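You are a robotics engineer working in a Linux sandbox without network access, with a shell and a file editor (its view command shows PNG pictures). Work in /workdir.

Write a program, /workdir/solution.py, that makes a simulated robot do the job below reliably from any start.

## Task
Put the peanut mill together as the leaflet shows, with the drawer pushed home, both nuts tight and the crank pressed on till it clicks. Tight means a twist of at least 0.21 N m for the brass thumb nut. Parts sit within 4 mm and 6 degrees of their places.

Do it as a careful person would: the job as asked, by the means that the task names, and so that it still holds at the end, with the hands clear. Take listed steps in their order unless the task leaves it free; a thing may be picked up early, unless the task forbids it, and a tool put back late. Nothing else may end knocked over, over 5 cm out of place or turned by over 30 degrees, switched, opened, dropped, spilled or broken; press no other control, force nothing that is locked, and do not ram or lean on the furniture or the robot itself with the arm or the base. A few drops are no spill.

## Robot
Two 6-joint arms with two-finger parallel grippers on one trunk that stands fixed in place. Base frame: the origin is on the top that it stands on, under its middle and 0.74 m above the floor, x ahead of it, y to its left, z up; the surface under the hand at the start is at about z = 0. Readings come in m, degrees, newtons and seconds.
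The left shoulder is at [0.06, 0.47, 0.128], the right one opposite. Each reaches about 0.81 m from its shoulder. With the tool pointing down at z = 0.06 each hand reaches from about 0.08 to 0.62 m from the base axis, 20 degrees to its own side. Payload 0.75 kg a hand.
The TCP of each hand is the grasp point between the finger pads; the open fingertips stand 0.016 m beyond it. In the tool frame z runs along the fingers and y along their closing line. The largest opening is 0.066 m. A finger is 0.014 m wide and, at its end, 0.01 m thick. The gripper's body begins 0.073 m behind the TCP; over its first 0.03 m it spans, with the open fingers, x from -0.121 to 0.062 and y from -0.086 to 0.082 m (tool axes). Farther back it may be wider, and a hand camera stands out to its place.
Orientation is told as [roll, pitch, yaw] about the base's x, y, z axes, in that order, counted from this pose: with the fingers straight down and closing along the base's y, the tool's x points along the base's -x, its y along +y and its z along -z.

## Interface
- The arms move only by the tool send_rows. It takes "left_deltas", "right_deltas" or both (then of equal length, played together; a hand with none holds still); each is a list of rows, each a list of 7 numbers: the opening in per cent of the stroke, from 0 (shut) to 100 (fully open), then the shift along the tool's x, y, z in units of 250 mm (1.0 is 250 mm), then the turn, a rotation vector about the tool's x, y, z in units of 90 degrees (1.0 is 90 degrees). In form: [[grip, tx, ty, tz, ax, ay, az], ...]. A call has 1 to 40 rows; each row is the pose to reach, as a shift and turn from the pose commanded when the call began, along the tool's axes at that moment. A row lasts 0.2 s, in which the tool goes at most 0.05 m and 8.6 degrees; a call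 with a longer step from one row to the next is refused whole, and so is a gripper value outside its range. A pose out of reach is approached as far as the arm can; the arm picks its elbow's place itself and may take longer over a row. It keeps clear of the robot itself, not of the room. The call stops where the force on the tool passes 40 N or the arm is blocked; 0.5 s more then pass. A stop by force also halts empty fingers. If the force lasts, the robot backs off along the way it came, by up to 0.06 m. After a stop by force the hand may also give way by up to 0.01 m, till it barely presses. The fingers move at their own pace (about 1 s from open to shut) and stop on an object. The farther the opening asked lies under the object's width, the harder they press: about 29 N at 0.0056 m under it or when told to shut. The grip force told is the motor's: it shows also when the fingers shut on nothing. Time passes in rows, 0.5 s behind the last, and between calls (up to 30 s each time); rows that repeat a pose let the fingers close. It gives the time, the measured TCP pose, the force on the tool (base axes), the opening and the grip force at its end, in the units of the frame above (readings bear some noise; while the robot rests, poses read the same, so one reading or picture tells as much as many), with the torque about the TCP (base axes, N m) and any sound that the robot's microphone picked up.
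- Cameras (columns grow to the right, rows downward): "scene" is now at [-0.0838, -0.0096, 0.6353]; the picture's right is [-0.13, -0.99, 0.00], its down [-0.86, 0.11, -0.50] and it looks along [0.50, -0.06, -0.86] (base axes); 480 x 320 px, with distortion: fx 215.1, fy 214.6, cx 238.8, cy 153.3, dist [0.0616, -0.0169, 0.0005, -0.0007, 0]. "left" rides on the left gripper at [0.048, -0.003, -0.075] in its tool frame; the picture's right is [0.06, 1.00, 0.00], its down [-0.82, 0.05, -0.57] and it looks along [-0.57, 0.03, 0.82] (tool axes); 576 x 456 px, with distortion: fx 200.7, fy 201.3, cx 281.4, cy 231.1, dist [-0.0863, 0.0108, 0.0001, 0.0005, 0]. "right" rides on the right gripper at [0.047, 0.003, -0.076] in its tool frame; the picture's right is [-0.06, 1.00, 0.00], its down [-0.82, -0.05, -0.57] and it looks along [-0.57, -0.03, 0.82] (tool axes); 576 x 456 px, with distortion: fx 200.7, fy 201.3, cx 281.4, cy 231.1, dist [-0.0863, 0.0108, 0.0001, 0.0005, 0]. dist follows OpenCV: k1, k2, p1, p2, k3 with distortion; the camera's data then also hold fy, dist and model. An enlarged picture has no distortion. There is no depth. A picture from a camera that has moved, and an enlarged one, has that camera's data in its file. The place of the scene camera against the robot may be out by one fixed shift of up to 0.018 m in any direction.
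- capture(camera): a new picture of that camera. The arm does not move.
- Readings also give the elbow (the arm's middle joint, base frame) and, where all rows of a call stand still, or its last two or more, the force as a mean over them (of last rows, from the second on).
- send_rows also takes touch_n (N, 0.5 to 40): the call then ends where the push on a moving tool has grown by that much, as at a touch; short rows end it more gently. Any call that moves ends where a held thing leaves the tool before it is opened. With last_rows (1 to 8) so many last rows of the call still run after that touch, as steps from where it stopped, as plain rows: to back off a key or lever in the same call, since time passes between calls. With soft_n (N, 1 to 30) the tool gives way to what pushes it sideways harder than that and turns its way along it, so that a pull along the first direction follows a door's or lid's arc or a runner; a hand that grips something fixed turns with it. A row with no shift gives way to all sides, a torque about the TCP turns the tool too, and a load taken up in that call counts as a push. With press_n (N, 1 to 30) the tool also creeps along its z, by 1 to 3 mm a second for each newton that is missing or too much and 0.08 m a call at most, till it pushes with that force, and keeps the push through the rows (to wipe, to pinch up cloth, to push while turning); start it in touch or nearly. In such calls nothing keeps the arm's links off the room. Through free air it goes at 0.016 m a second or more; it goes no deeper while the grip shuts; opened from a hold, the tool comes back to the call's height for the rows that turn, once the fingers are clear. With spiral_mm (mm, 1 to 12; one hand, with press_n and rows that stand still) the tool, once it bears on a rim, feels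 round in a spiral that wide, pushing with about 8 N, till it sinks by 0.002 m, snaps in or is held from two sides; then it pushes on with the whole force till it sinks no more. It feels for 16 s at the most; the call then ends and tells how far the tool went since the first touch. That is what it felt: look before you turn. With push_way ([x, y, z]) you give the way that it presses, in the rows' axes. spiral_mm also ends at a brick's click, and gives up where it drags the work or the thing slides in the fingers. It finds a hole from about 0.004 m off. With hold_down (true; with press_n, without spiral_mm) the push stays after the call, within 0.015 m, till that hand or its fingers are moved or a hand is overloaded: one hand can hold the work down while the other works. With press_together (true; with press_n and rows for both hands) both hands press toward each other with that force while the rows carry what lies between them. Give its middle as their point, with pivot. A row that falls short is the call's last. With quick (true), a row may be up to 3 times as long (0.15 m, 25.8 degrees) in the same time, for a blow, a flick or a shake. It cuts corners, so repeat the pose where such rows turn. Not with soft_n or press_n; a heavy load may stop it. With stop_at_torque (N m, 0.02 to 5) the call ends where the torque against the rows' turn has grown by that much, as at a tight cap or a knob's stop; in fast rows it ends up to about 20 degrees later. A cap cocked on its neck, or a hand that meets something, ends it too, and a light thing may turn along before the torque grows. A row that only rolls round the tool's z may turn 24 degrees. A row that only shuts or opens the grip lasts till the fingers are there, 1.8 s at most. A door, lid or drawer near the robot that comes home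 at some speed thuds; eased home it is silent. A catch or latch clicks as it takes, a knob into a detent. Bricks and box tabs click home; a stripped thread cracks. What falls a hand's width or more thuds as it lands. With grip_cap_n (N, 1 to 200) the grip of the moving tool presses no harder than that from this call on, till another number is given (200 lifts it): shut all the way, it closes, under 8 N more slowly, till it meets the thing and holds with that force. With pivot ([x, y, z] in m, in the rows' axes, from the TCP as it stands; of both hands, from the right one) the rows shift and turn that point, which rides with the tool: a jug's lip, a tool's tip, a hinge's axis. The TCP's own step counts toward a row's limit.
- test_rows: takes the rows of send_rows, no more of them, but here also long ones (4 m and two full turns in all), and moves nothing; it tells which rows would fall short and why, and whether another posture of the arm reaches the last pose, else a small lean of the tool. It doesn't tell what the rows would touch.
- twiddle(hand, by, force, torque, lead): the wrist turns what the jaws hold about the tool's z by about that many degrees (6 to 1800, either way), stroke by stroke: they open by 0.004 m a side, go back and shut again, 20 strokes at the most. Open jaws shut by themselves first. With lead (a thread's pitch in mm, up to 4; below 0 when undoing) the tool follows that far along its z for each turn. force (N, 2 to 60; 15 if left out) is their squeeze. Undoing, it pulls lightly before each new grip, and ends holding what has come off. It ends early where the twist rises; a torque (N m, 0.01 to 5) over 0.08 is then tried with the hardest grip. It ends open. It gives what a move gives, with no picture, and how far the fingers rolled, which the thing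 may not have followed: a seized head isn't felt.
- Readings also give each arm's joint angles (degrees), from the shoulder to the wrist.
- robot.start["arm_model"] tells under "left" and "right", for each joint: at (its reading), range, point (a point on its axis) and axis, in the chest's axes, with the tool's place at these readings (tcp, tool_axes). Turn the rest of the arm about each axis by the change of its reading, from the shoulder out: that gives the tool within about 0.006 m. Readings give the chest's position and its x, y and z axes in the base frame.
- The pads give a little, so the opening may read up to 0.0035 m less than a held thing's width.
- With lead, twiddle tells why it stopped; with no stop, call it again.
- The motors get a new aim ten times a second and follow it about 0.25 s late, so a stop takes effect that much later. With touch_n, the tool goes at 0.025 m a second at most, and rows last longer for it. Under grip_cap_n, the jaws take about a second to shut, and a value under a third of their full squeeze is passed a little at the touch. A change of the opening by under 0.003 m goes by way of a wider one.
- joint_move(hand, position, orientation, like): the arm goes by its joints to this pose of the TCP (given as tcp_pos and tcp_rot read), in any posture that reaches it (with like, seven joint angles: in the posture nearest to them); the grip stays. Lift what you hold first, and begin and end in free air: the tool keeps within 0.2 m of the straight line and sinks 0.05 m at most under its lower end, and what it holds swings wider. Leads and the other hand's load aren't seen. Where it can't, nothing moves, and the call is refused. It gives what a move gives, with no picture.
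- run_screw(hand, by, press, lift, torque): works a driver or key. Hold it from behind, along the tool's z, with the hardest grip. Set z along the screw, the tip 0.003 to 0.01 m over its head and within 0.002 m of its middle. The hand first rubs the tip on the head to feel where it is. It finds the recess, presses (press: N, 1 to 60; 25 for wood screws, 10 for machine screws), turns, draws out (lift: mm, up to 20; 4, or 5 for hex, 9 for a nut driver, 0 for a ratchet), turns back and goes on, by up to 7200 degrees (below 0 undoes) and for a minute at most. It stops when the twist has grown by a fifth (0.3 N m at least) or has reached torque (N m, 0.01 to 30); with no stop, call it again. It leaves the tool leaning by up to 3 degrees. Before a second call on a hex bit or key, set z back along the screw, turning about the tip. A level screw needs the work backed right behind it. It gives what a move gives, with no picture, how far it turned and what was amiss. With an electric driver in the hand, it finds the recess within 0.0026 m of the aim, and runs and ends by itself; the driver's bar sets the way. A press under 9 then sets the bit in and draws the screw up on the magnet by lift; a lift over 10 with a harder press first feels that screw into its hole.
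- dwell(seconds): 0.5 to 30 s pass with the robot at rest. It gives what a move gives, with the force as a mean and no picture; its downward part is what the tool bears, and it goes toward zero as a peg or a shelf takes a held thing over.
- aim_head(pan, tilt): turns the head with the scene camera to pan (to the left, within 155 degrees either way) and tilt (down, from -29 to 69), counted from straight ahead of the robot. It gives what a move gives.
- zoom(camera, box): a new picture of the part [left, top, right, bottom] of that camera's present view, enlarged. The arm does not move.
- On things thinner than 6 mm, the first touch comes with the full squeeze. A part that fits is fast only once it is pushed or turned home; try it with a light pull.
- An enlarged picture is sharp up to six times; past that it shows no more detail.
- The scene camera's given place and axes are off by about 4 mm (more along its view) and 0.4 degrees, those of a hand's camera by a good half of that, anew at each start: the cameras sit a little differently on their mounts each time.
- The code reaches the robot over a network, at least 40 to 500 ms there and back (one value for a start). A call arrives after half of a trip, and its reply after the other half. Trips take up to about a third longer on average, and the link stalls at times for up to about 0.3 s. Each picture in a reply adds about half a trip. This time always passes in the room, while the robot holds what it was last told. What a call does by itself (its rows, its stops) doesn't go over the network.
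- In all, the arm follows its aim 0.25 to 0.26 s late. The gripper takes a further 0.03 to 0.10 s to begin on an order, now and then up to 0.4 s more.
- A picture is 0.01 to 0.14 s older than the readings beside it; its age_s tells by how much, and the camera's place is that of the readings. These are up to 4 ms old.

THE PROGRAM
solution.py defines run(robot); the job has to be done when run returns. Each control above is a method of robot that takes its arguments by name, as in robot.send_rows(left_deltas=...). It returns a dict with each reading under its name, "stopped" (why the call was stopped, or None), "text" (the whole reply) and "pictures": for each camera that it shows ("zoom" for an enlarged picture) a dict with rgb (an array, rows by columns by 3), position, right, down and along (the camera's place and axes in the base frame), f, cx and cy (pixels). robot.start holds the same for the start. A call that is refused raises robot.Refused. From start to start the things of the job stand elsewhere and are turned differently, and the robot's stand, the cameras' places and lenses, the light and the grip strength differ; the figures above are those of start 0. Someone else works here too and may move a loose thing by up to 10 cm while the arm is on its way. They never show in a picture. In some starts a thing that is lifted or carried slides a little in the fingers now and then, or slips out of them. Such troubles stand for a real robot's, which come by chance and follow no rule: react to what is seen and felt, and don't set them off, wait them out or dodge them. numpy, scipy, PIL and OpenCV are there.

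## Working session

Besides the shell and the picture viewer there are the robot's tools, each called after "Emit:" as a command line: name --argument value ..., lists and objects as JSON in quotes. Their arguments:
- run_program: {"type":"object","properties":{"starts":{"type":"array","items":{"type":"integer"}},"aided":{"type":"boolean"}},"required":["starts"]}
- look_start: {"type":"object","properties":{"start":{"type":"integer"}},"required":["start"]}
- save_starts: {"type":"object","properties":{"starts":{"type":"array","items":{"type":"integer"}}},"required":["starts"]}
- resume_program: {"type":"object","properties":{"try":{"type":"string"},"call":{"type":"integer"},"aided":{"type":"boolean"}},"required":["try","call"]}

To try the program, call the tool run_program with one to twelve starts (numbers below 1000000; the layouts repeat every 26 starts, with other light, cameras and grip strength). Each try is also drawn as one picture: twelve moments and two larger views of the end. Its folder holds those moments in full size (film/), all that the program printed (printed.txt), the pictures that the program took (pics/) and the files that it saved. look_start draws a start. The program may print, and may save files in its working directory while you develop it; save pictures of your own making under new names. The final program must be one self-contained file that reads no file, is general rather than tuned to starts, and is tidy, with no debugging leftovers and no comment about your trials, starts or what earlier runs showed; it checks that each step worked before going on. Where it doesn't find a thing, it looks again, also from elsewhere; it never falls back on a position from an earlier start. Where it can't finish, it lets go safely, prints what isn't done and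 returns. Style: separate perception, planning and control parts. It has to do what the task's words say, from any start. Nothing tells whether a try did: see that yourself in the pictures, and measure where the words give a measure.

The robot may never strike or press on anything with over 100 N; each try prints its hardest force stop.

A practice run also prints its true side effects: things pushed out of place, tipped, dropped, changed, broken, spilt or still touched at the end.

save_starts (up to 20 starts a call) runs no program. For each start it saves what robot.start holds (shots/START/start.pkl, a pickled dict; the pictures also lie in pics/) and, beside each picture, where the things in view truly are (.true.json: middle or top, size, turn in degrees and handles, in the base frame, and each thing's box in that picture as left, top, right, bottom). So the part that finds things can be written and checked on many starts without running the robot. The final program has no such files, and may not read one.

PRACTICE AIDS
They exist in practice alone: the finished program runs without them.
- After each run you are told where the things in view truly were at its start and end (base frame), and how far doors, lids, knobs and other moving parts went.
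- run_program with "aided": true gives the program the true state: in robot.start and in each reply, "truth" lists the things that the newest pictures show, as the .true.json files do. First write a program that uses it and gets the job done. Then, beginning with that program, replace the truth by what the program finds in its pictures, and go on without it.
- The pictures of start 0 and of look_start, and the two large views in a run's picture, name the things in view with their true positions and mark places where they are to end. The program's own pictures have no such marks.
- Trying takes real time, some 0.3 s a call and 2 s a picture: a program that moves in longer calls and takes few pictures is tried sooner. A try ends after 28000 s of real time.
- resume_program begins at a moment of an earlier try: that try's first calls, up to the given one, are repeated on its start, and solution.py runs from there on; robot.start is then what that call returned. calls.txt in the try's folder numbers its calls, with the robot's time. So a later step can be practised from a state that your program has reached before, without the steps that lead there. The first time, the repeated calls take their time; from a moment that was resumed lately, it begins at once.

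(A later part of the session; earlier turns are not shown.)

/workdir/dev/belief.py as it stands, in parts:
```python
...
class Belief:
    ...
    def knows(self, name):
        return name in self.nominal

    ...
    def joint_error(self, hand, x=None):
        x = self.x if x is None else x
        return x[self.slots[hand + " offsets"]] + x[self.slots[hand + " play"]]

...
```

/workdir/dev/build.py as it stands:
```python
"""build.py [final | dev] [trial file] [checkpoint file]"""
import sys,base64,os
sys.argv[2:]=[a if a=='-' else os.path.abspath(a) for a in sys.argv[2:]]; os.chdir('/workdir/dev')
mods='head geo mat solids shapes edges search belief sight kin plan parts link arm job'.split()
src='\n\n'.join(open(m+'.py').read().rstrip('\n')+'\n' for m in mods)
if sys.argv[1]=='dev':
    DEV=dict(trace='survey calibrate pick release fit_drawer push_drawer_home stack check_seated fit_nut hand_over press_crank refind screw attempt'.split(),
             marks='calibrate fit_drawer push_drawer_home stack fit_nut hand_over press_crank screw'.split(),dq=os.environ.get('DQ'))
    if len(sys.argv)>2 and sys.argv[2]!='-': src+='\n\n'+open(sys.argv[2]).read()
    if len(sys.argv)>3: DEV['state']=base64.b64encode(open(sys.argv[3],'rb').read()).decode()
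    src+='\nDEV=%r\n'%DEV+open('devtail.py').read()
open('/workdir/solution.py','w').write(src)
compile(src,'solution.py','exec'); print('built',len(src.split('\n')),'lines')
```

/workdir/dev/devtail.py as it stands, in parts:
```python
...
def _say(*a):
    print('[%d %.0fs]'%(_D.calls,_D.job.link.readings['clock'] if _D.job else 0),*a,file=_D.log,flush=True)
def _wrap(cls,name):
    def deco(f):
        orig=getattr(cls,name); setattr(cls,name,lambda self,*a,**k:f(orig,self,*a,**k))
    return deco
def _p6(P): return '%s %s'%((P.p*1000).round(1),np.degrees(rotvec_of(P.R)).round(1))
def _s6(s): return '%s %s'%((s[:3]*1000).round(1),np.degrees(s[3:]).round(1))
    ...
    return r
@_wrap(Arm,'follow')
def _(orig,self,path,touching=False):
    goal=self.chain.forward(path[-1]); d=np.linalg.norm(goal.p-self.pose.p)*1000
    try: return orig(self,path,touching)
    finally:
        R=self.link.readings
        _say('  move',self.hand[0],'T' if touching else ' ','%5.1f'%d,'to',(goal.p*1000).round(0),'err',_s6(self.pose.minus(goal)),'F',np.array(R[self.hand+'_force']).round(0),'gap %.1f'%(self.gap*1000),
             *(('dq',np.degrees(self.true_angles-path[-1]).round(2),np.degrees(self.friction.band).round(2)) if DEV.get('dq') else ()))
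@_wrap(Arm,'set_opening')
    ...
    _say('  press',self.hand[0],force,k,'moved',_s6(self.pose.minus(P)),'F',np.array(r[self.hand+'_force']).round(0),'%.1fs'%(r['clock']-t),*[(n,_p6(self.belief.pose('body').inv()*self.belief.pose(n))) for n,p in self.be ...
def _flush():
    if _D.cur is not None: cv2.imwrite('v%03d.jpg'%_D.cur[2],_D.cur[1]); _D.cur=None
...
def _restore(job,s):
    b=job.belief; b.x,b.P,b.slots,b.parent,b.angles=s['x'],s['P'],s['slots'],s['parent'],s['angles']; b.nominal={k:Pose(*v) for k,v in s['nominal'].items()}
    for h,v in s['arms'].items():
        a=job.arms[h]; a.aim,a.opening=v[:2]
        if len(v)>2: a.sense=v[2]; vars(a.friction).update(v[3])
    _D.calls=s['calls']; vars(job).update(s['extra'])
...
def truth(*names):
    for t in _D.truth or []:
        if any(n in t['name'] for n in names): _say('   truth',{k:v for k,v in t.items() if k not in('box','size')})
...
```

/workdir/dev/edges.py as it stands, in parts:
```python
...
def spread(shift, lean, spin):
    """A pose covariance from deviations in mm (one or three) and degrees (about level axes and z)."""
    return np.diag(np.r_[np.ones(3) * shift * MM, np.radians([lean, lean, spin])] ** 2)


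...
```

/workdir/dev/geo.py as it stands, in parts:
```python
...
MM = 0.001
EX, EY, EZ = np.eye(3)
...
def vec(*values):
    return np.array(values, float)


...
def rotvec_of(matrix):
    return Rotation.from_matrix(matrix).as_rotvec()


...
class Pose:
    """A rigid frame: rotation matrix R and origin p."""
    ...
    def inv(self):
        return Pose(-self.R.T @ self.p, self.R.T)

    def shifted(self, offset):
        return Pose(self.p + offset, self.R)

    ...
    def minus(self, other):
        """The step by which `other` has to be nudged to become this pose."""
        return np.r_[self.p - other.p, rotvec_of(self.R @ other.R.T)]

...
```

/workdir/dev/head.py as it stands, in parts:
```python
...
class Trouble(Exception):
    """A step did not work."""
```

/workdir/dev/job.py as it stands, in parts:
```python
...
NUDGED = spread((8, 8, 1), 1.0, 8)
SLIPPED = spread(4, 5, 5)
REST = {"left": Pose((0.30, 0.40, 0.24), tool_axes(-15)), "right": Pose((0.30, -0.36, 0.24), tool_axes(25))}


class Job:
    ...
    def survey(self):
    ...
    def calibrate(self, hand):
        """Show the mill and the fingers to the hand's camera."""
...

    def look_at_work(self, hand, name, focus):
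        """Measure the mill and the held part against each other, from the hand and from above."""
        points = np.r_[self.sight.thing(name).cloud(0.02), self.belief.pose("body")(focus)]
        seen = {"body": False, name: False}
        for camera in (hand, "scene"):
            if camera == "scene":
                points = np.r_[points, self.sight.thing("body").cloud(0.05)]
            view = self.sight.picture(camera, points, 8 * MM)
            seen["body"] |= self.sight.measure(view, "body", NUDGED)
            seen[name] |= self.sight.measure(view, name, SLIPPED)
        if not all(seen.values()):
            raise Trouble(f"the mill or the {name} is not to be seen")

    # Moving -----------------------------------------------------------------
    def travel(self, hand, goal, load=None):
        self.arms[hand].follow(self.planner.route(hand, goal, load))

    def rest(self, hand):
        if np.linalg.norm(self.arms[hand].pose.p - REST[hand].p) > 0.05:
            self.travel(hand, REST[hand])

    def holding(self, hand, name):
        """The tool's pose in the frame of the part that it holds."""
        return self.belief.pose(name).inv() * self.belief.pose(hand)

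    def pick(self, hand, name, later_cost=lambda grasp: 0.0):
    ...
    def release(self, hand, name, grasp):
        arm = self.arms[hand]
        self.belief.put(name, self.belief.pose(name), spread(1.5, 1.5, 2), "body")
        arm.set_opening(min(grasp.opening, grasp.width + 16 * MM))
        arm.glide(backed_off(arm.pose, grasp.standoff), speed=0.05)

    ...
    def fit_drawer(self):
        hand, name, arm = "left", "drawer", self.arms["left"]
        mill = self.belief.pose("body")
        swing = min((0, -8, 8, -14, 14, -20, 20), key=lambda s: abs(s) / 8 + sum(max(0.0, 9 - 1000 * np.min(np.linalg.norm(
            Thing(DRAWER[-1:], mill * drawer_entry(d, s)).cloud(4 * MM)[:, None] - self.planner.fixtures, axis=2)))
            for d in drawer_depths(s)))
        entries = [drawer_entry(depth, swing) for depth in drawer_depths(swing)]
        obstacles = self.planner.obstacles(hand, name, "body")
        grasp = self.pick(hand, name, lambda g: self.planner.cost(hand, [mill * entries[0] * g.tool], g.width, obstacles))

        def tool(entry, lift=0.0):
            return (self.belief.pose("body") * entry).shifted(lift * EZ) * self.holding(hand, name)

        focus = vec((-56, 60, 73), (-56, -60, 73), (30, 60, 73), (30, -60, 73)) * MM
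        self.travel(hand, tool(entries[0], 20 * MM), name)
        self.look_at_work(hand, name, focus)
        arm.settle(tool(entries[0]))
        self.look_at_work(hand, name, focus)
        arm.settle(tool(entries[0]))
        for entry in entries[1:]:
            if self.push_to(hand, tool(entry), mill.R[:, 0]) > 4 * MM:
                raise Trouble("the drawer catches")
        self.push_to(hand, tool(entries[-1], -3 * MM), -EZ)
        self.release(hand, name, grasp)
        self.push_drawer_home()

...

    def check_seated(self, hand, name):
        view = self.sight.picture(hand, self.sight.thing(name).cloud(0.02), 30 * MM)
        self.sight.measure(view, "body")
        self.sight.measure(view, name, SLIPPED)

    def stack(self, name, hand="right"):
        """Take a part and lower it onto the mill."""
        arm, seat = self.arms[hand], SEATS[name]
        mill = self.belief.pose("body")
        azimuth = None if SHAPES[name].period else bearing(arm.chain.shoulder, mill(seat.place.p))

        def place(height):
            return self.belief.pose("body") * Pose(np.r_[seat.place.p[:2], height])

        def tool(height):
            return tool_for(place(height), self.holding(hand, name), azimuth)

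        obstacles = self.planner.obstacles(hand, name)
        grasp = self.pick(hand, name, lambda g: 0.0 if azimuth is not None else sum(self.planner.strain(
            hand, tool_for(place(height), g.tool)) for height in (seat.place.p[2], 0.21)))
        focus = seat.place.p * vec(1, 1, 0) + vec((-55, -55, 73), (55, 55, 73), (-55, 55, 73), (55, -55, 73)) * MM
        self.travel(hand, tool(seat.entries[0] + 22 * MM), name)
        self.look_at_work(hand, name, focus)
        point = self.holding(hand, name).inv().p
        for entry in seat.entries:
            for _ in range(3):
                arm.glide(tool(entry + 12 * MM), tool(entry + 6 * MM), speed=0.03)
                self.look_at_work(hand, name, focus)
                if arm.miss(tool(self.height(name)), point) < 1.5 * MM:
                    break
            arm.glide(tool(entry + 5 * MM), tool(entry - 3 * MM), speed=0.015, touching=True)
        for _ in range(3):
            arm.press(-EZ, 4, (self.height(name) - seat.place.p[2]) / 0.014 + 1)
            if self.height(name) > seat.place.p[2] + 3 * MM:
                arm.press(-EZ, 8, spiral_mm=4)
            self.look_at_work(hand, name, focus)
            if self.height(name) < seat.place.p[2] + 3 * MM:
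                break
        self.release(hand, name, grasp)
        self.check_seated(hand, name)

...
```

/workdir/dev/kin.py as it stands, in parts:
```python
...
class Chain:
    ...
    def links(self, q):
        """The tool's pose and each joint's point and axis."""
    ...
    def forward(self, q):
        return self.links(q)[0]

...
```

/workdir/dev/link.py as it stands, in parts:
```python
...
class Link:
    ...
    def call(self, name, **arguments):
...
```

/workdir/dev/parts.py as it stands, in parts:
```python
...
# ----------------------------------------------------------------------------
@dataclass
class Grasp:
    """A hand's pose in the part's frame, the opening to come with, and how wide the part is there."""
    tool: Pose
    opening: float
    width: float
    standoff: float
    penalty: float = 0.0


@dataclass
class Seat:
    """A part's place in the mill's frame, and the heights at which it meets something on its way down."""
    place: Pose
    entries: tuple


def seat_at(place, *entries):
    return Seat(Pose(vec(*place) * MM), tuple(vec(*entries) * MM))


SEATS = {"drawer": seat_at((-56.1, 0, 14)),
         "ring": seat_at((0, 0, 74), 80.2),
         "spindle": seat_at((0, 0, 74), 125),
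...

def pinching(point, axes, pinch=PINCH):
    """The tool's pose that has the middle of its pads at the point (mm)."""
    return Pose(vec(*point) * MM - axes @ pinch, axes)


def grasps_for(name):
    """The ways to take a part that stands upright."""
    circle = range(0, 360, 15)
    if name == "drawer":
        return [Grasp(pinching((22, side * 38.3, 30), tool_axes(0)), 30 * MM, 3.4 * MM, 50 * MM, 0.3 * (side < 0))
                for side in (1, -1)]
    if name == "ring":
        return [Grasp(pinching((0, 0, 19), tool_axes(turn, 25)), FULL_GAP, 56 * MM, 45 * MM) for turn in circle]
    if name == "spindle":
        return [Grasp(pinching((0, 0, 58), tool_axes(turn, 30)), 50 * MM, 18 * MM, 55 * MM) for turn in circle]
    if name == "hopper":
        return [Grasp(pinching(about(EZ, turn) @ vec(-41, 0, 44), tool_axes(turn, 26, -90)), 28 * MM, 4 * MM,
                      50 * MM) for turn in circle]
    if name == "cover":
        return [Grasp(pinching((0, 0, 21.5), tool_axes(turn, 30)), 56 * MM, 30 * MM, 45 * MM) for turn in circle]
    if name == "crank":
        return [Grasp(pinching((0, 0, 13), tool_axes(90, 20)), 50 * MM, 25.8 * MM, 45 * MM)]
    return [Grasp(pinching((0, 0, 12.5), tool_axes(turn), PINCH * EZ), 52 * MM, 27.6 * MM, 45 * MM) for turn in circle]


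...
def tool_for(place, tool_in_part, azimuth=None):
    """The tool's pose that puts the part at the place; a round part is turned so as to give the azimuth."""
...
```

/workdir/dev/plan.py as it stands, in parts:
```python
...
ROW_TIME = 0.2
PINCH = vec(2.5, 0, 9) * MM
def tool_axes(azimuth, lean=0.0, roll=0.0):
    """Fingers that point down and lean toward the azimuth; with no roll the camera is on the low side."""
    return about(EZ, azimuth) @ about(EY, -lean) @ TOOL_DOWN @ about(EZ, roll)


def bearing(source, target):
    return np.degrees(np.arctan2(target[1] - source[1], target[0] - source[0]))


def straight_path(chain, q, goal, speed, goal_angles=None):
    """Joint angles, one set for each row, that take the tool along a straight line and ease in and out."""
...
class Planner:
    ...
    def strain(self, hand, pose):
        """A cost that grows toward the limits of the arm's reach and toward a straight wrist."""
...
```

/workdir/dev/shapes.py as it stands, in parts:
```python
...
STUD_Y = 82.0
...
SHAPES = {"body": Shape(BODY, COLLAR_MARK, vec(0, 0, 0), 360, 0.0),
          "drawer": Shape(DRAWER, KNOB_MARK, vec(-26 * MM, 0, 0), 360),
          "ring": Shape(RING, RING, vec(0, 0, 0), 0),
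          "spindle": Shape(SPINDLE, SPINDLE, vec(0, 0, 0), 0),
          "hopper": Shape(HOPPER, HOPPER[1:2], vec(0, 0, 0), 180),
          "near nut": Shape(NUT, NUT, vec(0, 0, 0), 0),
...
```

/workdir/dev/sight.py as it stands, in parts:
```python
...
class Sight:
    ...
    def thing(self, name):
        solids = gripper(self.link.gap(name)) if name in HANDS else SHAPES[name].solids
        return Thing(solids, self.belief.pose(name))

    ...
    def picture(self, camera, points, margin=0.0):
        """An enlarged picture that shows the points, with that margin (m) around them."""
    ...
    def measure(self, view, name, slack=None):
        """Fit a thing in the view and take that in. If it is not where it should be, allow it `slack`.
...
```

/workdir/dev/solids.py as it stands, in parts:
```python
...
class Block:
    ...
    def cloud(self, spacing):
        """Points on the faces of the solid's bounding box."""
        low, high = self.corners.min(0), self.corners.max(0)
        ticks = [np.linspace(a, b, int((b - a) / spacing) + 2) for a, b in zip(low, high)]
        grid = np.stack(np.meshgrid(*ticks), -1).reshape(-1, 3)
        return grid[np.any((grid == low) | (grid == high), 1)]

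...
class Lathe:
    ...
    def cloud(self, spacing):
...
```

View /tmp/m.png

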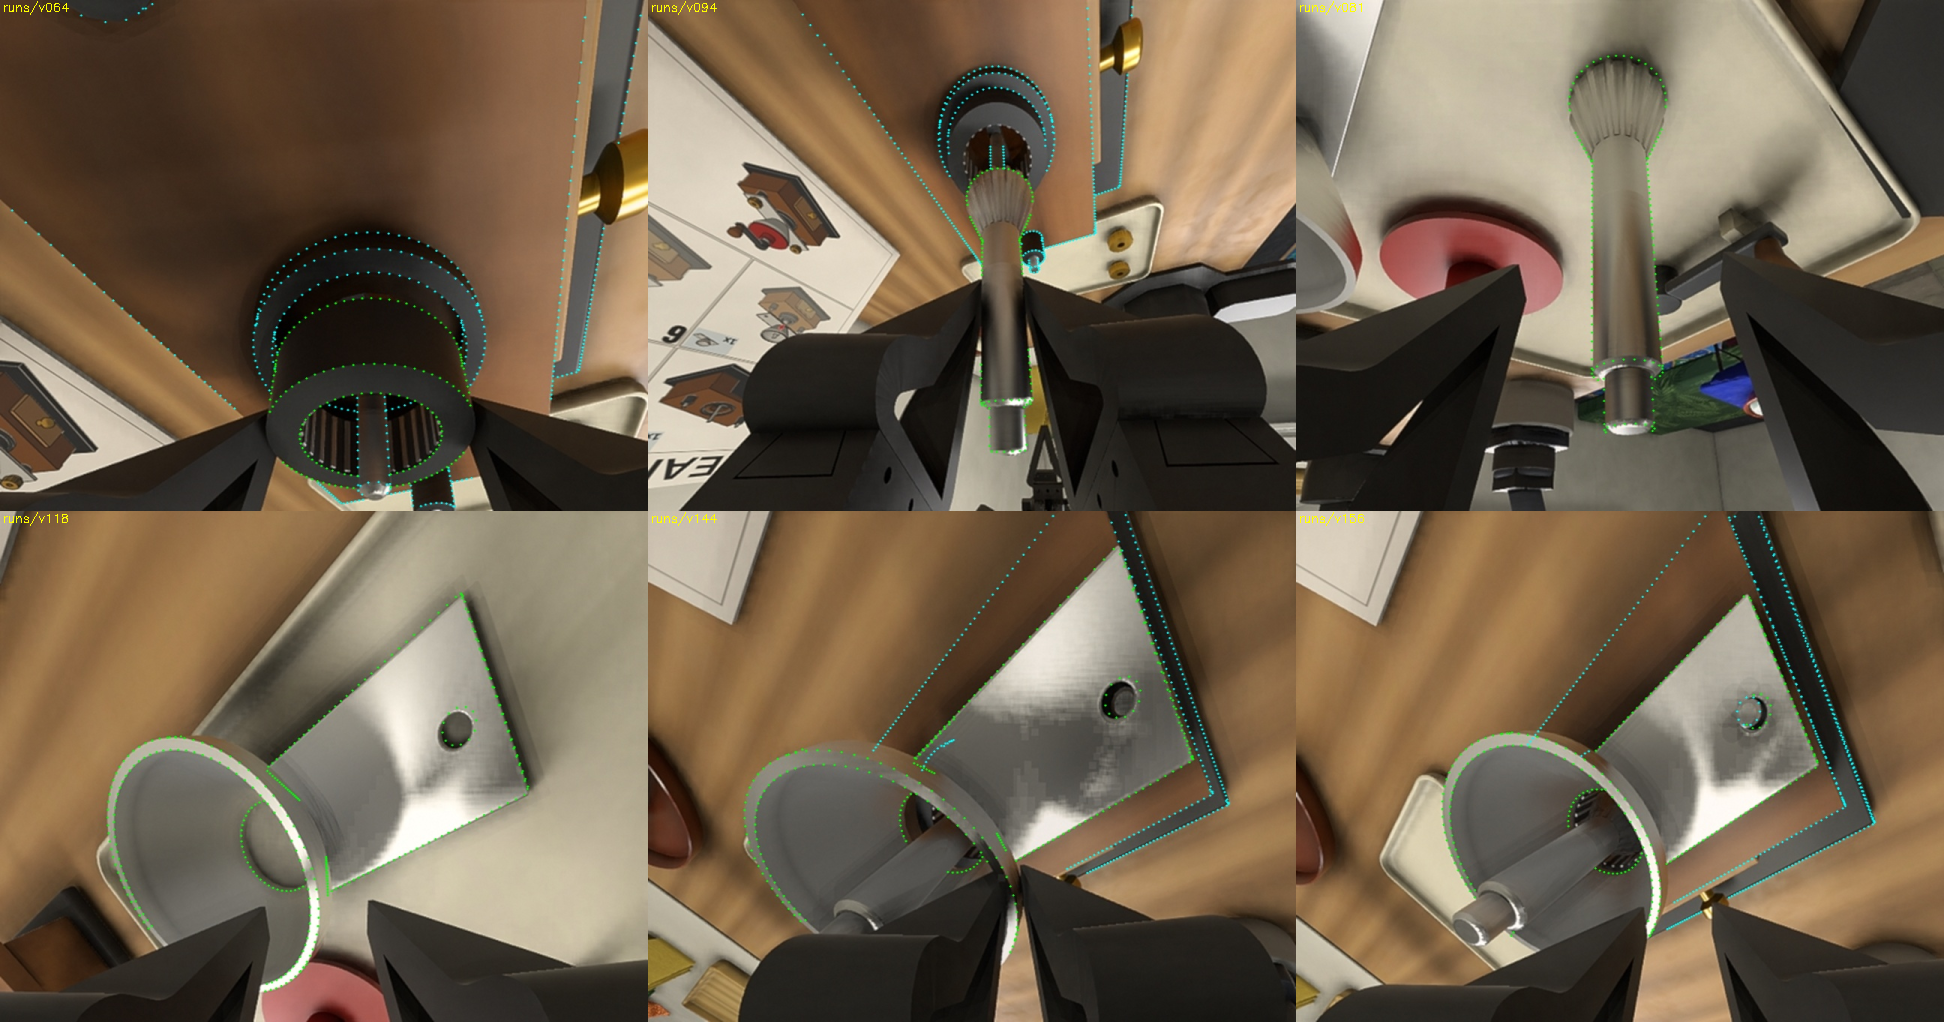

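```bash
cd /workdir/dev; cp -r /workdir/dev /workdir/dev_bak1; cat > arm.py <<'EOF'
# ----------------------------------------------------------------------------
# Control: moving an arm
# ----------------------------------------------------------------------------
FULL_GAP = 66 * MM
TREMOR = np.radians(0.16)


def dead_band(chain, q):
    """How far a command has to lead each joint before it moves; the shoulder's grows with the load on it."""
    points = chain.links(q)[1]
    return np.radians([0.31, 0.05 + 1.5 * np.linalg.norm((points[4] - points[1])[:2]), 0.45, 0.18, 0.18, 0.23])


class Friction:
    """Learns each soft joint's sag and the size of its dead band from moves in free air (a Kalman filter)."""

    def __init__(self):
        self.scale = np.ones(6)
        self.P = np.array([np.diag([np.radians(0.4), 0.2]) ** 2] * 6)

    def loosen(self, sag, scale=0.0):
        self.P[:, 0, 0] += np.radians(sag) ** 2
        self.P[:, 1, 1] += scale ** 2

    def learn(self, lead, sense, band):
        """Take in by how much the command leads the joints at the end of a move. Returns the new sag."""
        surprise = lead - sense * band * self.scale
        H, noise = np.c_[np.ones(6), sense * band], (TREMOR + band * (1 - np.abs(sense))) ** 2
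        if np.any(surprise ** 2 > 16 * (np.einsum("ja,jab,jb->j", H, self.P, H) + noise)):
            self.loosen(np.degrees(surprise))
        PH = np.einsum("jab,jb->ja", self.P, H)
        gain = PH / (np.sum(H * PH, 1) + noise)[:, None]
        self.scale = np.clip(self.scale + gain[:, 1] * surprise, 0.5, 1.8)
        self.P -= gain[:, :, None] * PH[:, None, :]
        return gain[:, 0] * surprise


class Arm:
    """One arm. Poses given to it are true ones: it allows for the joints' offsets and for their friction."""

    def __init__(self, link, hand):
        self.link, self.hand = link, hand
        self.belief, self.chain = link.belief, link.chains[hand]
        self.friction, self.sense = Friction(), np.zeros(6)
        self.aim = self.angles.copy()
        self.opening = FULL_GAP

    @property
    def angles(self):
        return self.belief.angles[self.hand]

    @property
    def true_angles(self):
        return self.angles + self.belief.joint_error(self.hand)

    @property
    def pose(self):
        return self.belief.pose(self.hand)

    @property
    def gap(self):
        return self.link.gap(self.hand)

    def send(self, poses, **options):
        """Send rows, given as poses relative to the commanded pose."""
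        grip = float(np.clip(100 * self.opening / FULL_GAP, 0, 100))
        rows = [[grip, *map(float, pose.p / 0.25), *map(float, rotvec_of(pose.R) / (np.pi / 2))] for pose in poses]
        return self.link.call("send_rows", **{self.hand + "_deltas": rows}, **options)

    def set_opening(self, opening):
        self.opening = opening
        self.friction.loosen(0.15)
        return self.send([Pose()] * 2)

    def lead(self, q):
        return self.sense * self.friction.scale * dead_band(self.chain, q)

    def forget_aim(self, stopped):
        """After a call in which the robot has changed the command; a stop sets it to the measured pose."""
        self.friction.loosen(0.6)
        self.aim = self.angles + (0 if stopped else self.lead(self.angles))

    def follow(self, path, touching=False, **options):
        """Go through the true joint angles of the path."""
        targets = np.array(path) - self.belief.joint_error(self.hand)
        before, commands = self.angles.copy(), []
        for previous, target in zip([before, *targets], targets):
            self.sense = np.clip(self.sense + (target - previous) / (0.4 * TREMOR), -1, 1)
            commands.append(target + self.lead(target))
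        commands = self._subdivided(commands) + commands[-1:]
        for first in range(0, len(commands), 40):
            part, origin = commands[first:first + 40], self.chain.forward(self.aim).inv()
            reply = self.send([origin * self.chain.forward(q) for q in part], **options)
            self.aim = part[-1]
            if reply["stopped"]:
                self.forget_aim(stopped=True)
                raise Trouble(f"the {self.hand} arm was stopped: {reply['stopped']}")
        moved = np.linalg.norm(self.angles - before)
        self.friction.loosen(0.7 * moved, 0.1 * moved)
        if not touching:
            band = dead_band(self.chain, self.angles)
            self.aim = self.aim - self.friction.learn(self.aim - self.angles, self.sense, band)
        return reply

    def _subdivided(self, commands):
        """The commands with more put between them where a step would be too long for one row."""
        result = []
        for a, b in zip([self.aim, *commands], commands):
            step = self.chain.forward(b).minus(self.chain.forward(a))
            pieces = int(max(np.linalg.norm(step[:3]) / 0.042, np.linalg.norm(step[3:]) / 0.13)) + 1
            result += list(np.linspace(a, b, pieces + 1)[1:])
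        return result

    def glide(self, *goals, speed=0.04, touching=False):
        """Move the tool in straight lines through the goals, at about that many metres a second."""
        path = [self.true_angles]
        for goal in goals:
            path += straight_path(self.chain, path[-1], goal, speed)
        return self.follow(path[1:], touching)

    def miss(self, goal, point=(0, 0, 0)):
        """How far a point of the tool is from its place (m), a turn counting by its effect at 40 mm."""
        pose = self.pose
        return np.hypot(np.linalg.norm(pose(point) - goal(point)), 0.04 * np.linalg.norm(goal.minus(pose)[3:]))

    def settle(self, goal, tolerance=1.6 * MM, speed=0.04):
        """Move to a pose in free air and correct it a few times."""
        for _ in range(3):
            if self.miss(goal) > tolerance:
                self.glide(goal, speed=speed)

    def press(self, way, force, seconds=1.0, **options):
        """Let the tool creep along `way` (base axes) until it pushes with that force."""
        push_way = [float(v) for v in self.chain.forward(self.aim).R.T @ way]
        rows = [Pose()] * int(np.clip(seconds / ROW_TIME, 2, 40))
        reply = self.send(rows, press_n=force, push_way=push_way, **options)
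        self.forget_aim(reply["stopped"])
        return reply

    def twiddle(self, degrees, **options):
        reply = self.link.call("twiddle", hand=self.hand, by=degrees, **options)
        self.opening = self.gap
        self.forget_aim(stopped=False)
        return reply
EOF
python3 - <<'EOF'
import re
p='/workdir/dev/parts.py'; s=open(p).read()
a=s.index('@dataclass\nclass Seat'); b=s.index('def pinching')
s=s[:a]+'''@dataclass
class Seat:
    """A part's place in the mill's frame, and the heights at which it has to find its way as it comes down."""
    place: Pose
    entries: tuple
    guides: tuple


def seat_at(place, entries=(), guides=()):
    return Seat(Pose(vec(*place) * MM), tuple(vec(*entries) * MM), guides)


SEATS = {"drawer": seat_at((-56.1, 0, 14)),
         "ring": seat_at((0, 0, 74), [81.1]),
         "spindle": seat_at((0, 0, 76), [125.2], ["ring"]),
         "hopper": seat_at((0, 0, 96), [194, 110]),
         "near nut": seat_at((0, STUD_Y, 100), [110], ["hopper"]),
         "far nut": seat_at((0, -STUD_Y, 100), [110], ["hopper"]),
         "cover": seat_at((0, 0, 145), [194, 178], ["hopper", "spindle"]),
         "crank": seat_at((0, 0, 178), [194], ["cover", "spindle"])}


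'''+s[b:]
s=s.replace("tool_axes(turn, 26, -90)","tool_axes(turn, 16, -90)").replace("pinching((0, 0, 12.5), tool_axes(turn), PINCH * EZ)","pinching((0, 0, 14.5), tool_axes(turn), PINCH * EZ)")
open(p,'w').write(s)
p='/workdir/dev/devtail.py'; s=open(p).read()
s=s.replace("def _(orig,self,path,touching=False):","def _(orig,self,path,touching=False,**k):").replace("try: return orig(self,path,touching)","try: return orig(self,path,touching,**k)")
s=s.replace("np.degrees(self.friction.band).round(2))","self.friction.scale.round(2))")
s=s.replace("'gap %.1f'%(self.gap*1000),\n","'gap %.1f'%(self.gap*1000),*_held(self),\n")
s=s.replace("@_wrap(Arm,'follow')","def _held(self): return [_p6(self.belief.pose('body').inv()*self.belief.pose(n)) for n,p in self.belief.parent.items() if p==self.hand and n in SHAPES]\n@_wrap(Arm,'follow')")
s=s.replace("if len(v)>2: a.sense=v[2]; vars(a.friction).update(v[3])","if len(v)>2: a.sense=v[2]; vars(a.friction).update(v[3] if 'scale' in v[3] else {})")
s=s.replace("def _flush():","""@_wrap(Arm,'twiddle')
def _(orig,self,*a,**k):
    P=self.pose; t=self.link.readings['clock']; r=orig(self,*a,**k)
    _say('  twiddle',self.hand[0],a,k,'moved',_s6(self.pose.minus(P)),'F',np.array(r[self.hand+'_force']).round(0),'T',r[self.hand+'_wrist_torque'],'gap %.1f'%(self.gap*1000),'%.1fs'%(r['clock']-t)); return r
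def _flush():""")
open(p,'w').write(s)
EOF
grep -n "push_way" /workdir/runs/012_start0/log.txt | cut -c100-600 | head -4
```

```text
0.9121841142762956], 'spiral_mm': 4} stopped in row 5 (right hand): it sank and bears again, or is held from two sides; the commanded pose is now the measured one the right tool went since the first touch: [-0.0015, -0.0034, -0.0097] / stopped in row 5 (right hand): it sank and bears again, or is held from two sides; the commanded pose is now the measured one
0.8737385950242161], 'spiral_mm': 4} None the right tool went since the first touch: [-0.0011, -0.0006, -0.0003]
474457710294879], 'spiral_mm': 4} None the right tool went since the first touch: [0.0005, 0.0014, -0.0001]
0.8654984705650697], 'spiral_mm': 4} None the right tool went since the first touch: [-0.0009, -0.001, -0.0001]
```

```bash
cd /workdir/dev; python3 - <<'EOF'
p='/workdir/dev/job.py'; s=open(p).read()
a=s.index('    def look_at_work'); b=s.index('    # Moving ---')
s=s[:a]+'''    def look_at_work(self, hand, name):
        """Measure the held part against the mill, from the hand and, where it shows, from above."""
        seat, seen = SEATS[name], set()
        target = seat.place.p * vec(1, 1, 0)
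        around = self.belief.pose("body")([target + vec(x, y, 73) * MM for x in (-50, 50) for y in (-50, 50)])
        points = np.r_[self.sight.thing(name).cloud(0.02), around]
        for camera in (hand, "scene") if name in SEEN_FROM_ABOVE else (hand,):
            if camera == "scene":
                points = np.r_[points, self.sight.thing("body").cloud(0.05)]
            view = self.sight.picture(camera, points, 8 * MM)
            for part, slack in (("body", NUDGED), *((guide, ROCKED) for guide in seat.guides), (name, SLIPPED)):
                if self.belief.knows(part) and self.sight.measure(view, part, slack):
                    seen.add(part)
        if name not in seen or len(seen) < 2:
            raise Trouble(f"the mill or the {name} is not to be seen")

'''+s[b:]
s=s.replace('SLIPPED = spread(4, 5, 5)\n','SLIPPED = spread(4, 5, 5)\nROCKED = spread(0.7, 1, 1)\nSEEN_FROM_ABOVE = ("drawer", "hopper", "cover", "crank")\n')
s=s.replace('''        focus = vec((-56, 60, 73), (-56, -60, 73), (30, 60, 73), (30, -60, 73)) * MM\n''','').replace('self.look_at_work(hand, name, focus)','self.look_at_work(hand, name)')
a=s.index('    def check_seated')
s=s[:a]+'''    def check_seated(self, hand, name):
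        view = self.sight.picture(hand, self.sight.thing(name).cloud(0.02), 30 * MM)
        self.sight.measure(view, "body")
        self.sight.measure(view, name, SLIPPED)

    def in_mill(self, name):
        return self.belief.pose("body").inv() * self.belief.pose(name)

    def height(self, name):
        return self.in_mill(name).p[2]

    def tool_over_seat(self, hand, name, azimuth, height, aside=(0, 0)):
        """The tool's pose that has the held part upright over its seat, at that height."""
        seat = SEATS[name]
        middle = self.in_mill("spindle")(EZ * 0.11) if "spindle" in seat.guides else seat.place.p
        place = self.belief.pose("body") * Pose(np.r_[middle[:2] + aside, height])
        return tool_for(place, self.holding(hand, name), azimuth)

    def lower(self, hand, name, tool, depth):
        """Lower the held part to that height. Where it catches, look again and feel around for the way."""
        arm = self.arms[hand]
        for radius in vec(0, 1.3, 2.0, 2.0, 2.8, 0) * MM:
            if radius:
                level = self.height(name) - 3 * MM
                circle = [radius * vec(np.cos(a), np.sin(a)) for a in np.linspace(0, 2 * np.pi, 9)]
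                arm.glide(*[tool(level, aside) for aside in ((0, 0), *circle, (0, 0))], speed=0.01, touching=True)
            while self.height(name) > depth + 3 * MM:
                aim = max(depth, self.height(name) - 12 * MM)
                arm.glide(tool(self.height(name) - 1 * MM), tool(aim), speed=0.02, touching=True)
                if self.height(name) > aim + 3.5 * MM:
                    break
            self.look_at_work(hand, name)
            if self.height(name) < depth + 3.5 * MM:
                return
        raise Trouble(f"the {name} does not find its way")

    def line_up(self, hand, name, tool, entry):
        """Bring the held part to just above the height at which it has to find its way."""
        arm = self.arms[hand]
        arm.glide(tool(min(self.height(name), entry + 16 * MM)), tool(entry + 5 * MM), speed=0.03)
        self.look_at_work(hand, name)

    def stack(self, name, hand="right"):
        """Take a part and lower it onto the mill."""
        arm, seat = self.arms[hand], SEATS[name]
        mill = self.belief.pose("body")
        azimuth = None if SHAPES[name].period else bearing(arm.chain.shoulder, mill(seat.place.p))

        def tool(height, aside=(0, 0)):
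            return self.tool_over_seat(hand, name, azimuth, height, aside)

        grasp = self.pick(hand, name, lambda g: 0.0 if azimuth is not None else sum(self.planner.strain(
            hand, (mill * seat.place).shifted(EZ * lift) * g.tool) for lift in (0, 0.21 - seat.place.p[2])))
        self.travel(hand, tool(seat.entries[0] + 20 * MM), name)
        self.look_at_work(hand, name)
        for entry in seat.entries:
            if name == "hopper" and entry > 0.19:
                continue
            self.line_up(hand, name, tool, entry)
            self.lower(hand, name, tool, max(entry - 6 * MM, seat.place.p[2] - 1 * MM))
        self.lower(hand, name, tool, seat.place.p[2] - 1 * MM)
        self.release(hand, name, grasp)
        self.check_seated(hand, name)


def run(robot):
    job = Job(robot)
    job.survey()
'''
open(p,'w').write(s)
EOF
cat > /tmp/tr.py <<'EOF'
def trial(robot):
    job=Job(robot)
    job.survey(); job.calibrate('left'); job.fit_drawer(); job.rest('left'); job.calibrate('right')
    for n in ('ring','spindle','hopper'):
        job.stack(n); job.link.call('capture',camera='scene'); truth(n)
    job.rest('right')
EOF
cd /workdir; DQ=1 python3 dev/build.py dev /tmp/tr.py
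```

```text
built 1649 lines
```

Emit:
run_program --starts '[0,1]' --aided true

```text
start 0: the program ran to its end; ended at 302 s after 91 calls; force stops 0; side effects: none; picture: runs/014_start0/film.png
truly, at the start (base frame, m): peanut mill body middle [0.223, 0.069, 0.063], turned -90.0 degrees; mill drawer middle [0.256, 0.291, 0.027], turned -88.0 degrees; grinding ring middle [0.053, -0.169, 0.015], turned -88.0 degrees; grinding spindle middle [0.157, -0.315, 0.063], turned -88.0 degrees; mill hopper middle [0.253, -0.221, 0.032], turned -88.0 degrees; hopper cover middle [0.152, -0.195, 0.017], turned -88.0 degrees; brass thumb nut middle [0.138, 0.319, 0.013], turned -88.0 degrees; brass thumb nut middle [0.14, 0.255, 0.013], turned -88.0 degrees; mill crank middle [0.065, -0.286, 0.031], turned -88.0 degrees; finished pastry roll middle [0.465, 0.44, 0.014], turned -87.0 degrees; small brown tray middle [0.495, 0.44, 0.011], turned -90.0 degrees; finished pastry roll middle [0.523, 0.44, 0.014], turned -94.0 degrees; peanut mill leaflet middle [0.507, -0.04, 0.133], turned -92.0 degrees; mill parts tray middle [0.153, -0.235, 0.017], turned -88.0 degrees; drawer tray middle [0.224, 0.289, 0.007], turned -88.0 degrees; large pastry sheet middle [0.444, -0.42, 0.016]
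truly, at the end (base frame, m): peanut mill body middle [0.223, 0.069, 0.063], turned -90.0 degrees; mill drawer middle [0.21, 0.067, 0.037], turned -90.0 degrees; grinding ring middle [0.233, 0.069, 0.085], turned -15.0 degrees; grinding spindle middle [0.232, 0.069, 0.135], turned -152.0 degrees; mill hopper middle [0.248, -0.215, 0.032], turned -86.0 degrees; hopper cover middle [0.152, -0.195, 0.017], turned -88.0 degrees; brass thumb nut middle [0.138, 0.319, 0.013], turned -88.0 degrees; brass thumb nut middle [0.14, 0.255, 0.013], turned -88.0 degrees; mill crank middle [0.065, -0.286, 0.031], turned -88.0 degrees; mill parts tray middle [0.153, -0.235, 0.017], turned -88.0 degrees; large pastry sheet middle [0.444, -0.42, 0.016]; drawer tray middle [0.224, 0.29, 0.007], turned -88.0 degrees; finished pastry roll middle [0.465, 0.44, 0.014], turned -87.0 degrees; blue pastry board middle [0.48, -0.42, 0.008], turned -90.0 degrees; small brown tray middle [0.495, 0.44, 0.011], turned -90.0 degrees; finished pastry roll middle [0.523, 0.44, 0.014], turned -94.0 degrees
lution.py", line 1550, in <lambda>
    orig=getattr(cls,name); setattr(cls,name,lambda self,*a,**k:f(orig,self,*a,**k))
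                                                                ~^^^^^^^^^^^^^^^^^^
  File "solution.py", line 1565, in _
    try: return orig(self,path,touching,**k)
                ~~~~^^^^^^^^^^^^^^^^^^^^^^^^
  File "solution.py", line 1258, in follow
    raise Trouble(f"the {self.hand} arm was stopped: {reply['stopped']}")
<run_path>.Trouble: the right arm was stopped: stopped in row 7 (right hand): the held thing left the tool; the commanded pose is now the measured one

start 1: the program ran to its end; ended at 307 s after 105 calls; force stops 0; side effects: none; picture: runs/014_start1/film.png
truly, at the start (base frame, m): peanut mill body middle [0.236, 0.06, 0.063], turned -77.0 degrees; mill drawer middle [0.214, 0.291, 0.027], turned -85.0 degrees; grinding ring middle [0.067, -0.158, 0.015], turned -98.0 degrees; grinding spindle middle [0.144, -0.32, 0.063], turned -98.0 degrees; mill hopper middle [0.255, -0.244, 0.032], turned -98.0 degrees; hopper cover middle [0.16, -0.201, 0.017], turned -98.0 degrees; brass thumb nut middle [0.095, 0.313, 0.013], turned -85.0 degrees; brass thumb nut middle [0.1, 0.249, 0.013], turned -85.0 degrees; mill crank middle [0.06, -0.275, 0.031], turned -98.0 degrees; peanut mill leaflet middle [0.453, 0.084, 0.133], turned -90.0 degrees; mill parts tray middle [0.155, -0.241, 0.017], turned -98.0 degrees; large pastry sheet middle [0.444, -0.42, 0.016]; drawer tray middle [0.182, 0.288, 0.007], turned -85.0 degrees; blue pastry board middle [0.48, -0.42, 0.008], turned -90.0 degrees
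truly, at the end (base frame, m): peanut mill body middle [0.236, 0.06, 0.063], turned -77.0 degrees; mill drawer middle [0.224, 0.056, 0.037], turned -77.0 degrees; grinding ring middle [0.245, 0.061, 0.085], turned -27.0 degrees; grinding spindle middle [0.246, 0.062, 0.135], turned -177.0 degrees; mill hopper middle [0.246, 0.062, 0.124], turned 103.0 degrees; hopper cover middle [0.16, -0.201, 0.017], turned -98.0 degrees; brass thumb nut middle [0.095, 0.313, 0.013], turned -85.0 degrees; brass thumb nut middle [0.1, 0.249, 0.013], turned -85.0 degrees; mill crank middle [0.06, -0.275, 0.031], turned -98.0 degrees; large pastry sheet middle [0.444, -0.42, 0.016]; finished pastry roll middle [0.465, 0.44, 0.014], turned -87.0 degrees; drawer tray middle [0.182, 0.288, 0.007], turned -85.0 degrees; mill parts tray middle [0.155, -0.241, 0.017], turned -98.0 degrees; blue pastry board middle [0.48, -0.42, 0.008], turned -90.0 degrees; small brown tray middle [0.495, 0.44, 0.011], turned -90.0 degrees; finished pastry roll middle [0.523, 0.44, 0.014], turned -94.0 degrees
```

```bash
cd /workdir; tail -qn1 runs/014*/log.txt
```

```text
[91 302s] real time 469
[105 307s] real time 518
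```

```bash
cd /workdir; cat > lg <<'EOF'
#!/bin/bash
# lg run from to [width] : compact log
f=$(ls -d /workdir/runs/$1*/log.txt | head -1)
sed 's/  */ /g; s/\[ /[/g; s/ \]/]/g; s/-0\. /0 /g; s/\([0-9]\)\. /\1 /g; s/\([0-9]\)\.\]/\1]/g; s/ f[0-9]* [0-9.]*s$//' $f | { [ -z "$DQ" ] && sed 's/ dq .*//' || cat; } | awk -v a=${2:-0} -v b=${3:-99999} '{ if (match($0,/^\[[0-9]+ /)) n=substr($0,2,RLENGTH-2)+0; if (n>=a && n<=b) print }' | cut -c1-${4:-200}
EOF
chmod +x lg; ./lg 014_start0 48 91 | grep -v "see right body OK" | head -80
```

```text
[48 182s] see right ring OK 0.80/165 moved [0.1 -0.5 -0.1] [0 0.2 -0] in mill [-2.6 -1.5 91.4] [-0.2 1.6 72.9]
[49 188s] move r 5.8 to [234 67 114] err [0 -0.6 -1.4] [-0.3 -0.1 -0.3] F [0 0 -0] gap 55.8 [0.1 -0.8 84.7] [-0.4 0.1 71.9]
[50 188s] see right ring OK 0.65/157 0.66/157 moved [0 0 0] [0 0 -0] in mill [0.1 -0.6 84.6] [-0.4 0.2 72]
[51 193s] move r T 9.6 to [234 68 103] err [-1.3 1.5 5.5] [0.5 0.2 -0.2] F [-1 -4 6] gap 55.8 [-1.4 1.7 80.6] [0.5 -0.1 72]
[52 193s] see right ring OK 0.58/159 0.59/159 moved [0 0 0] [0 0 0] in mill [-1.2 2.3 80.8] [0.5 0 72.1]
[53 202s] move r T 3.8 to [234 68 106] err [-0.2 1.6 3.1] [0.3 0 -0.2] F [3 4 1] gap 55.8 [-0.2 1.7 80.9] [0.3 -0.2 72]
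[54 204s] move r T 6.0 to [234 68 103] err [-0.1 0.3 0.3] [0.1 -0.1 -0.2] F [1 1 -0] gap 55.8 [-0.1 0.4 75.4] [0.1 -0.2 72]
[55 204s] see right ring OK 0.69/130 moved [0 0 0] [0 0 0] in mill [0 1 75.4] [0 -0.2 72]
[56 204s] see right ring OK 0.70/128 moved [0 0 0] [0 0 0] in mill [0 0.7 74.9] [0 -0.1 72]
[56 204s] --- release ['right', 'ring']
[57 209s] grip r 66 gap 66.1 force 0.1
[58 212s] move r 45.0 to [227 49 143] err [0.9 0.7 2.7] [0.4 -0.2 -0] F [3 6 -1] gap 66.1
[58 212s] --- check_seated ['right', 'ring']
[59 212s] see right ring OK 0.76/173 moved [-0.1 -0.1 -0.8] [-0.1 0.2 -0] in mill [-0.2 0.6 74] [0 0.1 72]
[60 212s] capture {'camera': 'scene'} None taken
[60 212s] truth {'name': 'grinding ring', 'centre': [0.233, 0.069, 0.085], 'yaw': -15.0, 'tilt': 0, 'foot_top_z': [0.074, 0.096]}
[60 212s] === checkpoint 60 stack ['spindle'] offsets [-0.1 0 -0.1 0.2 -0.2 -5.7] [0.6 0.2 -0.1 -1.6 -0.5 1.1]
[60 212s] --- pick ['right', 'spindle']
[61 226s] move r 390.5 to [180 -336 119] err [-2.9 2.1 0.4] [1.6 0.2 -0.4] F [1 1 2] gap 49.9
[62 226s] see right spindle OK 0.90/135 moved [-1.6 0.2 -0.7] [0 0.1 0] in mill [-74.2 -383.5 3.8] [0 0.1 0.1]
[63 230s] move r 22.0 to [172 -328 99] err [0.9 0.6 0.9] [0 0.1 0] F [1 0 2] gap 49.9
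[64 230s] see right spindle OK 0.84/135 moved [-0.3 -0.1 -0.1] [0 0.1 0] in mill [-74.2 -383.5 3.8] [0 0.1 0.1]
[65 234s] move r 33.7 to [160 -317 71] err [-0.4 -0.5 -0.2] [-0.2 0.1 0] F [1 -1 3] gap 49.9
[66 235s] grip r 0 gap 17.4 force 28.9
[67 238s] move r 30.0 to [160 -317 100] err [-0.2 -0.3 -0.4] [0 -0.1 0.4] F [0 0 -5] gap 17.4 [-74.2 -383.7 33.4] [0 -0.1 0.6]
[68 246s] move r 406.3 to [232 67 212] err [2.6 -0.7 -13.4] [-2.1 0.1 -0.2] F [-2 -7 -4] gap 17.4 [2.6 -3.1 131.8] [-1.9 -1.1 -62.9]
[69 246s] see right ring OK 0.62/96 0.61/96 moved [0 0 0] [0 0 -0] in mill [-0.2 0.6 74] [0 0.1 72]
[69 246s] see right spindle OK 0.63/101 0.85/103 moved [-1 0 -4.7] [0.2 0.2 -0] in mill [1.4 -2.6 126.8] [-1.9 -0.8 -62.9]
[70 252s] move r 3.8 to [233 67 202] err [-0.4 -0.2 -0.5] [-0.2 0 -0.1] F [1 0 -5] gap 17.4 [-0.4 -0.5 129.7] [-0.2 -0.1 -63.1]
[71 252s] see right ring OK 0.70/98 moved [0 0 0] [0 0 -0] in mill [-0.2 0.5 74] [0 0.1 72]
[71 252s] see right spindle OK 0.90/103 moved [0 0 -0] [0 0 0] in mill [-0.2 0.3 130] [-0.2 -0.2 -63.1]
[72 256s] move r T 10.8 to [233 67 191] err [-0.2 0.5 0.7] [0.3 0.1 0.1] F [-1 0 0] gap 17.4 [-0.3 0.9 119.9] [0.3 0.3 -62.9]
[73 256s] see right ring OK 0.67/96 0.65/96 moved [0 0 -0] [0 0 -0] in mill [-0.2 0.5 74] [0 0.1 72]
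[73 256s] see right spindle OK 0.92/103 moved [0 0 -0] [0 0 -0] in mill [-0.2 1.4 120.2] [0.2 0.2 -62.8]
[74 261s] move r T 12.0 to [233 67 180] err [0.3 -0.1 1.4] [0.4 -0.1 -0.3] F [0 1 1] gap 17.4 [0.5 0.3 109.5] [0.4 0.1 -63.2]
[75 263s] move r T 12.0 to [233 67 169] err [0.4 0.2 1.6] [0.4 -0.1 0.2] F [1 0 0] gap 17.4 [0.5 0.7 99.1] [0.4 0.1 -62.8]
[76 266s] move r T 12.0 to [233 67 159] err [0.1 0.8 1.6] [0.3 -0.2 0.1] F [1 0 -0] gap 17.4 [0.3 1.2 88.8] [0.3 0 -62.9]
[77 268s] move r T 12.0 to [233 67 148] err [-0.3 0.6 1.9] [0.1 0 0.1] F [0 0 1] gap 17.4 [-0.3 0.7 78.7] [0.1 0 -62.9]
[78 270s] move r T 3.7 to [233 67 146] err [-0.4 0.6 1] [0.1 0.1 0] F [0 1 4] gap 17.4 [-0.5 0.7 76] [0.1 0.1 -62.9]
[79 270s] see right ring OK 0.85/117 moved [0 0 -0] [0 0 0] in mill [-0.2 0.5 74] [0 0.1 72]
[79 270s] see right spindle OK 0.90/81 moved [0 0 0] [0 0 0] in mill [-0.2 1.4 76.3] [0.1 0.1 -62.9]
[79 270s] --- release ['right', 'spindle']
[80 275s] grip r 34 gap 34.2 force 0.1
[81 278s] move r 55.0 to [225 41 195] err [0.9 0 4.5] [0.7 -0.2 -0.2] F [2 6 0] gap 34.2
[81 278s] --- check_seated ['right', 'spindle']
[82 278s] see right spindle OK 0.89/114 moved [0.3 -0.3 -0.2] [0.1 -0.1 -0] in mill [0.1 1.1 76.1] [0.2 0.1 -62.9]
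[83 278s] capture {'camera': 'scene'} None taken
[83 278s] truth {'name': 'grinding spindle', 'centre': [0.232, 0.069, 0.135], 'yaw': -152.0, 'tilt': 0, 'foot_top_z': [0.076, 0.194]}
[83 278s] === checkpoint 83 stack ['hopper'] offsets [-0.1 -0.1 -0.1 0.2 -0.2 -5.7] [0.7 0.3 -0.2 -1.6 -0.5 1.1]
[83 278s] --- pick ['right', 'hopper']
[84 288s] move r 331.1 to [239 -276 105] err [-1.9 3.1 -1.7] [1.3 0.3 0.5] F [2 4 -1] gap 28.4
[85 288s] see right hopper OK 0.91/356 moved [0.8 -0.9 -0] [0 -0.2 -0.2] in mill [21 -288.9 3.8] [0 0 2.6]
[86 292s] move r 18.4 to [240 -271 86] err [2 -0.8 1.4] [0.1 -0.3 -0.3] F [2 -1 2] gap 28.4
[87 292s] see right hopper OK 0.92/333 moved [0 0.2 0.2] [0 0 -0] in mill [21 -288.9 3.9] [0 0 2.6]
[88 296s] move r 31.3 to [242 -263 57] err [0.2 -0.2 1.6] [0.3 0 -0.2] F [1 0 2] gap 28.4
[89 298s] move r 1.7 to [242 -263 57] err [-1 -0.1 -0.2] [-0.2 0 0.3] F [0 -2 1] gap 28.4
[90 300s] grip r 0 gap 5.9 force 28.6
[91 302s] send_rows {} stopped in row 7 (right hand): the held thing left the tool; the commanded pose is now the measured one stopped in row 7 (right hand): the held thing left the tool; the commande
[91 302s] move r 30.0 to [241 -263 86] err [-0.8 1.1 1.4] [-0.1 -0.4 0.2] F [0 -2 0] gap 0.1 [20.4 -287.9 35.3] [-0.1 -0.4 2.8]
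[91 302s] !!! trouble in pick : the right arm was stopped: stopped in row 7 (right hand): the held thing left the tool; the commanded pose is now the measured one
[91 302s] !!! trouble in stack : the right arm was stopped: stopped in row 7 (right hand): the held thing left the tool; the commanded pose is now the measured one
[91 302s] Traceback (most recent call last):
 File "solution.py", line 1643, in run
 try: _run(robot)
 ~~~~^^^^^^^
 File "solution.py", line 1536, in trial
 job.stack(n); job.link.call('capture',camera='scene'); truth(n)
 ~~~~~~~~~^^^
 File "solution.py", line 1550, in <lambda>
 orig=getattr(cls,name); setattr(cls,name,lambda self,*a,**k:f(orig,self,*a,**k))
 ~^^^^^^^^^^^^^^^^^^
 File "solution.py", line 1637, in _
 try: return orig(self,*a,**k)
 ~~~~^^^^^^^^^^^^^
 File "solution.py", line 1513, in stack
 grasp = self.pick(hand, name, lambda g: 0.0 if azimuth is not None else sum(self.planner.strain(
 hand, (mill * seat.place).shifted(EZ * lift) * g.tool) for lift in (0, 0.21 - seat.place.p[2])))
 File "solution.py", line 1550, in <lambda>
 orig=getattr(cls,name); setattr(cls,name,lambda self,*a,**k:f(orig,self,*a,**k))
 ~^^^^^^^^^^^^^^^^^^
```

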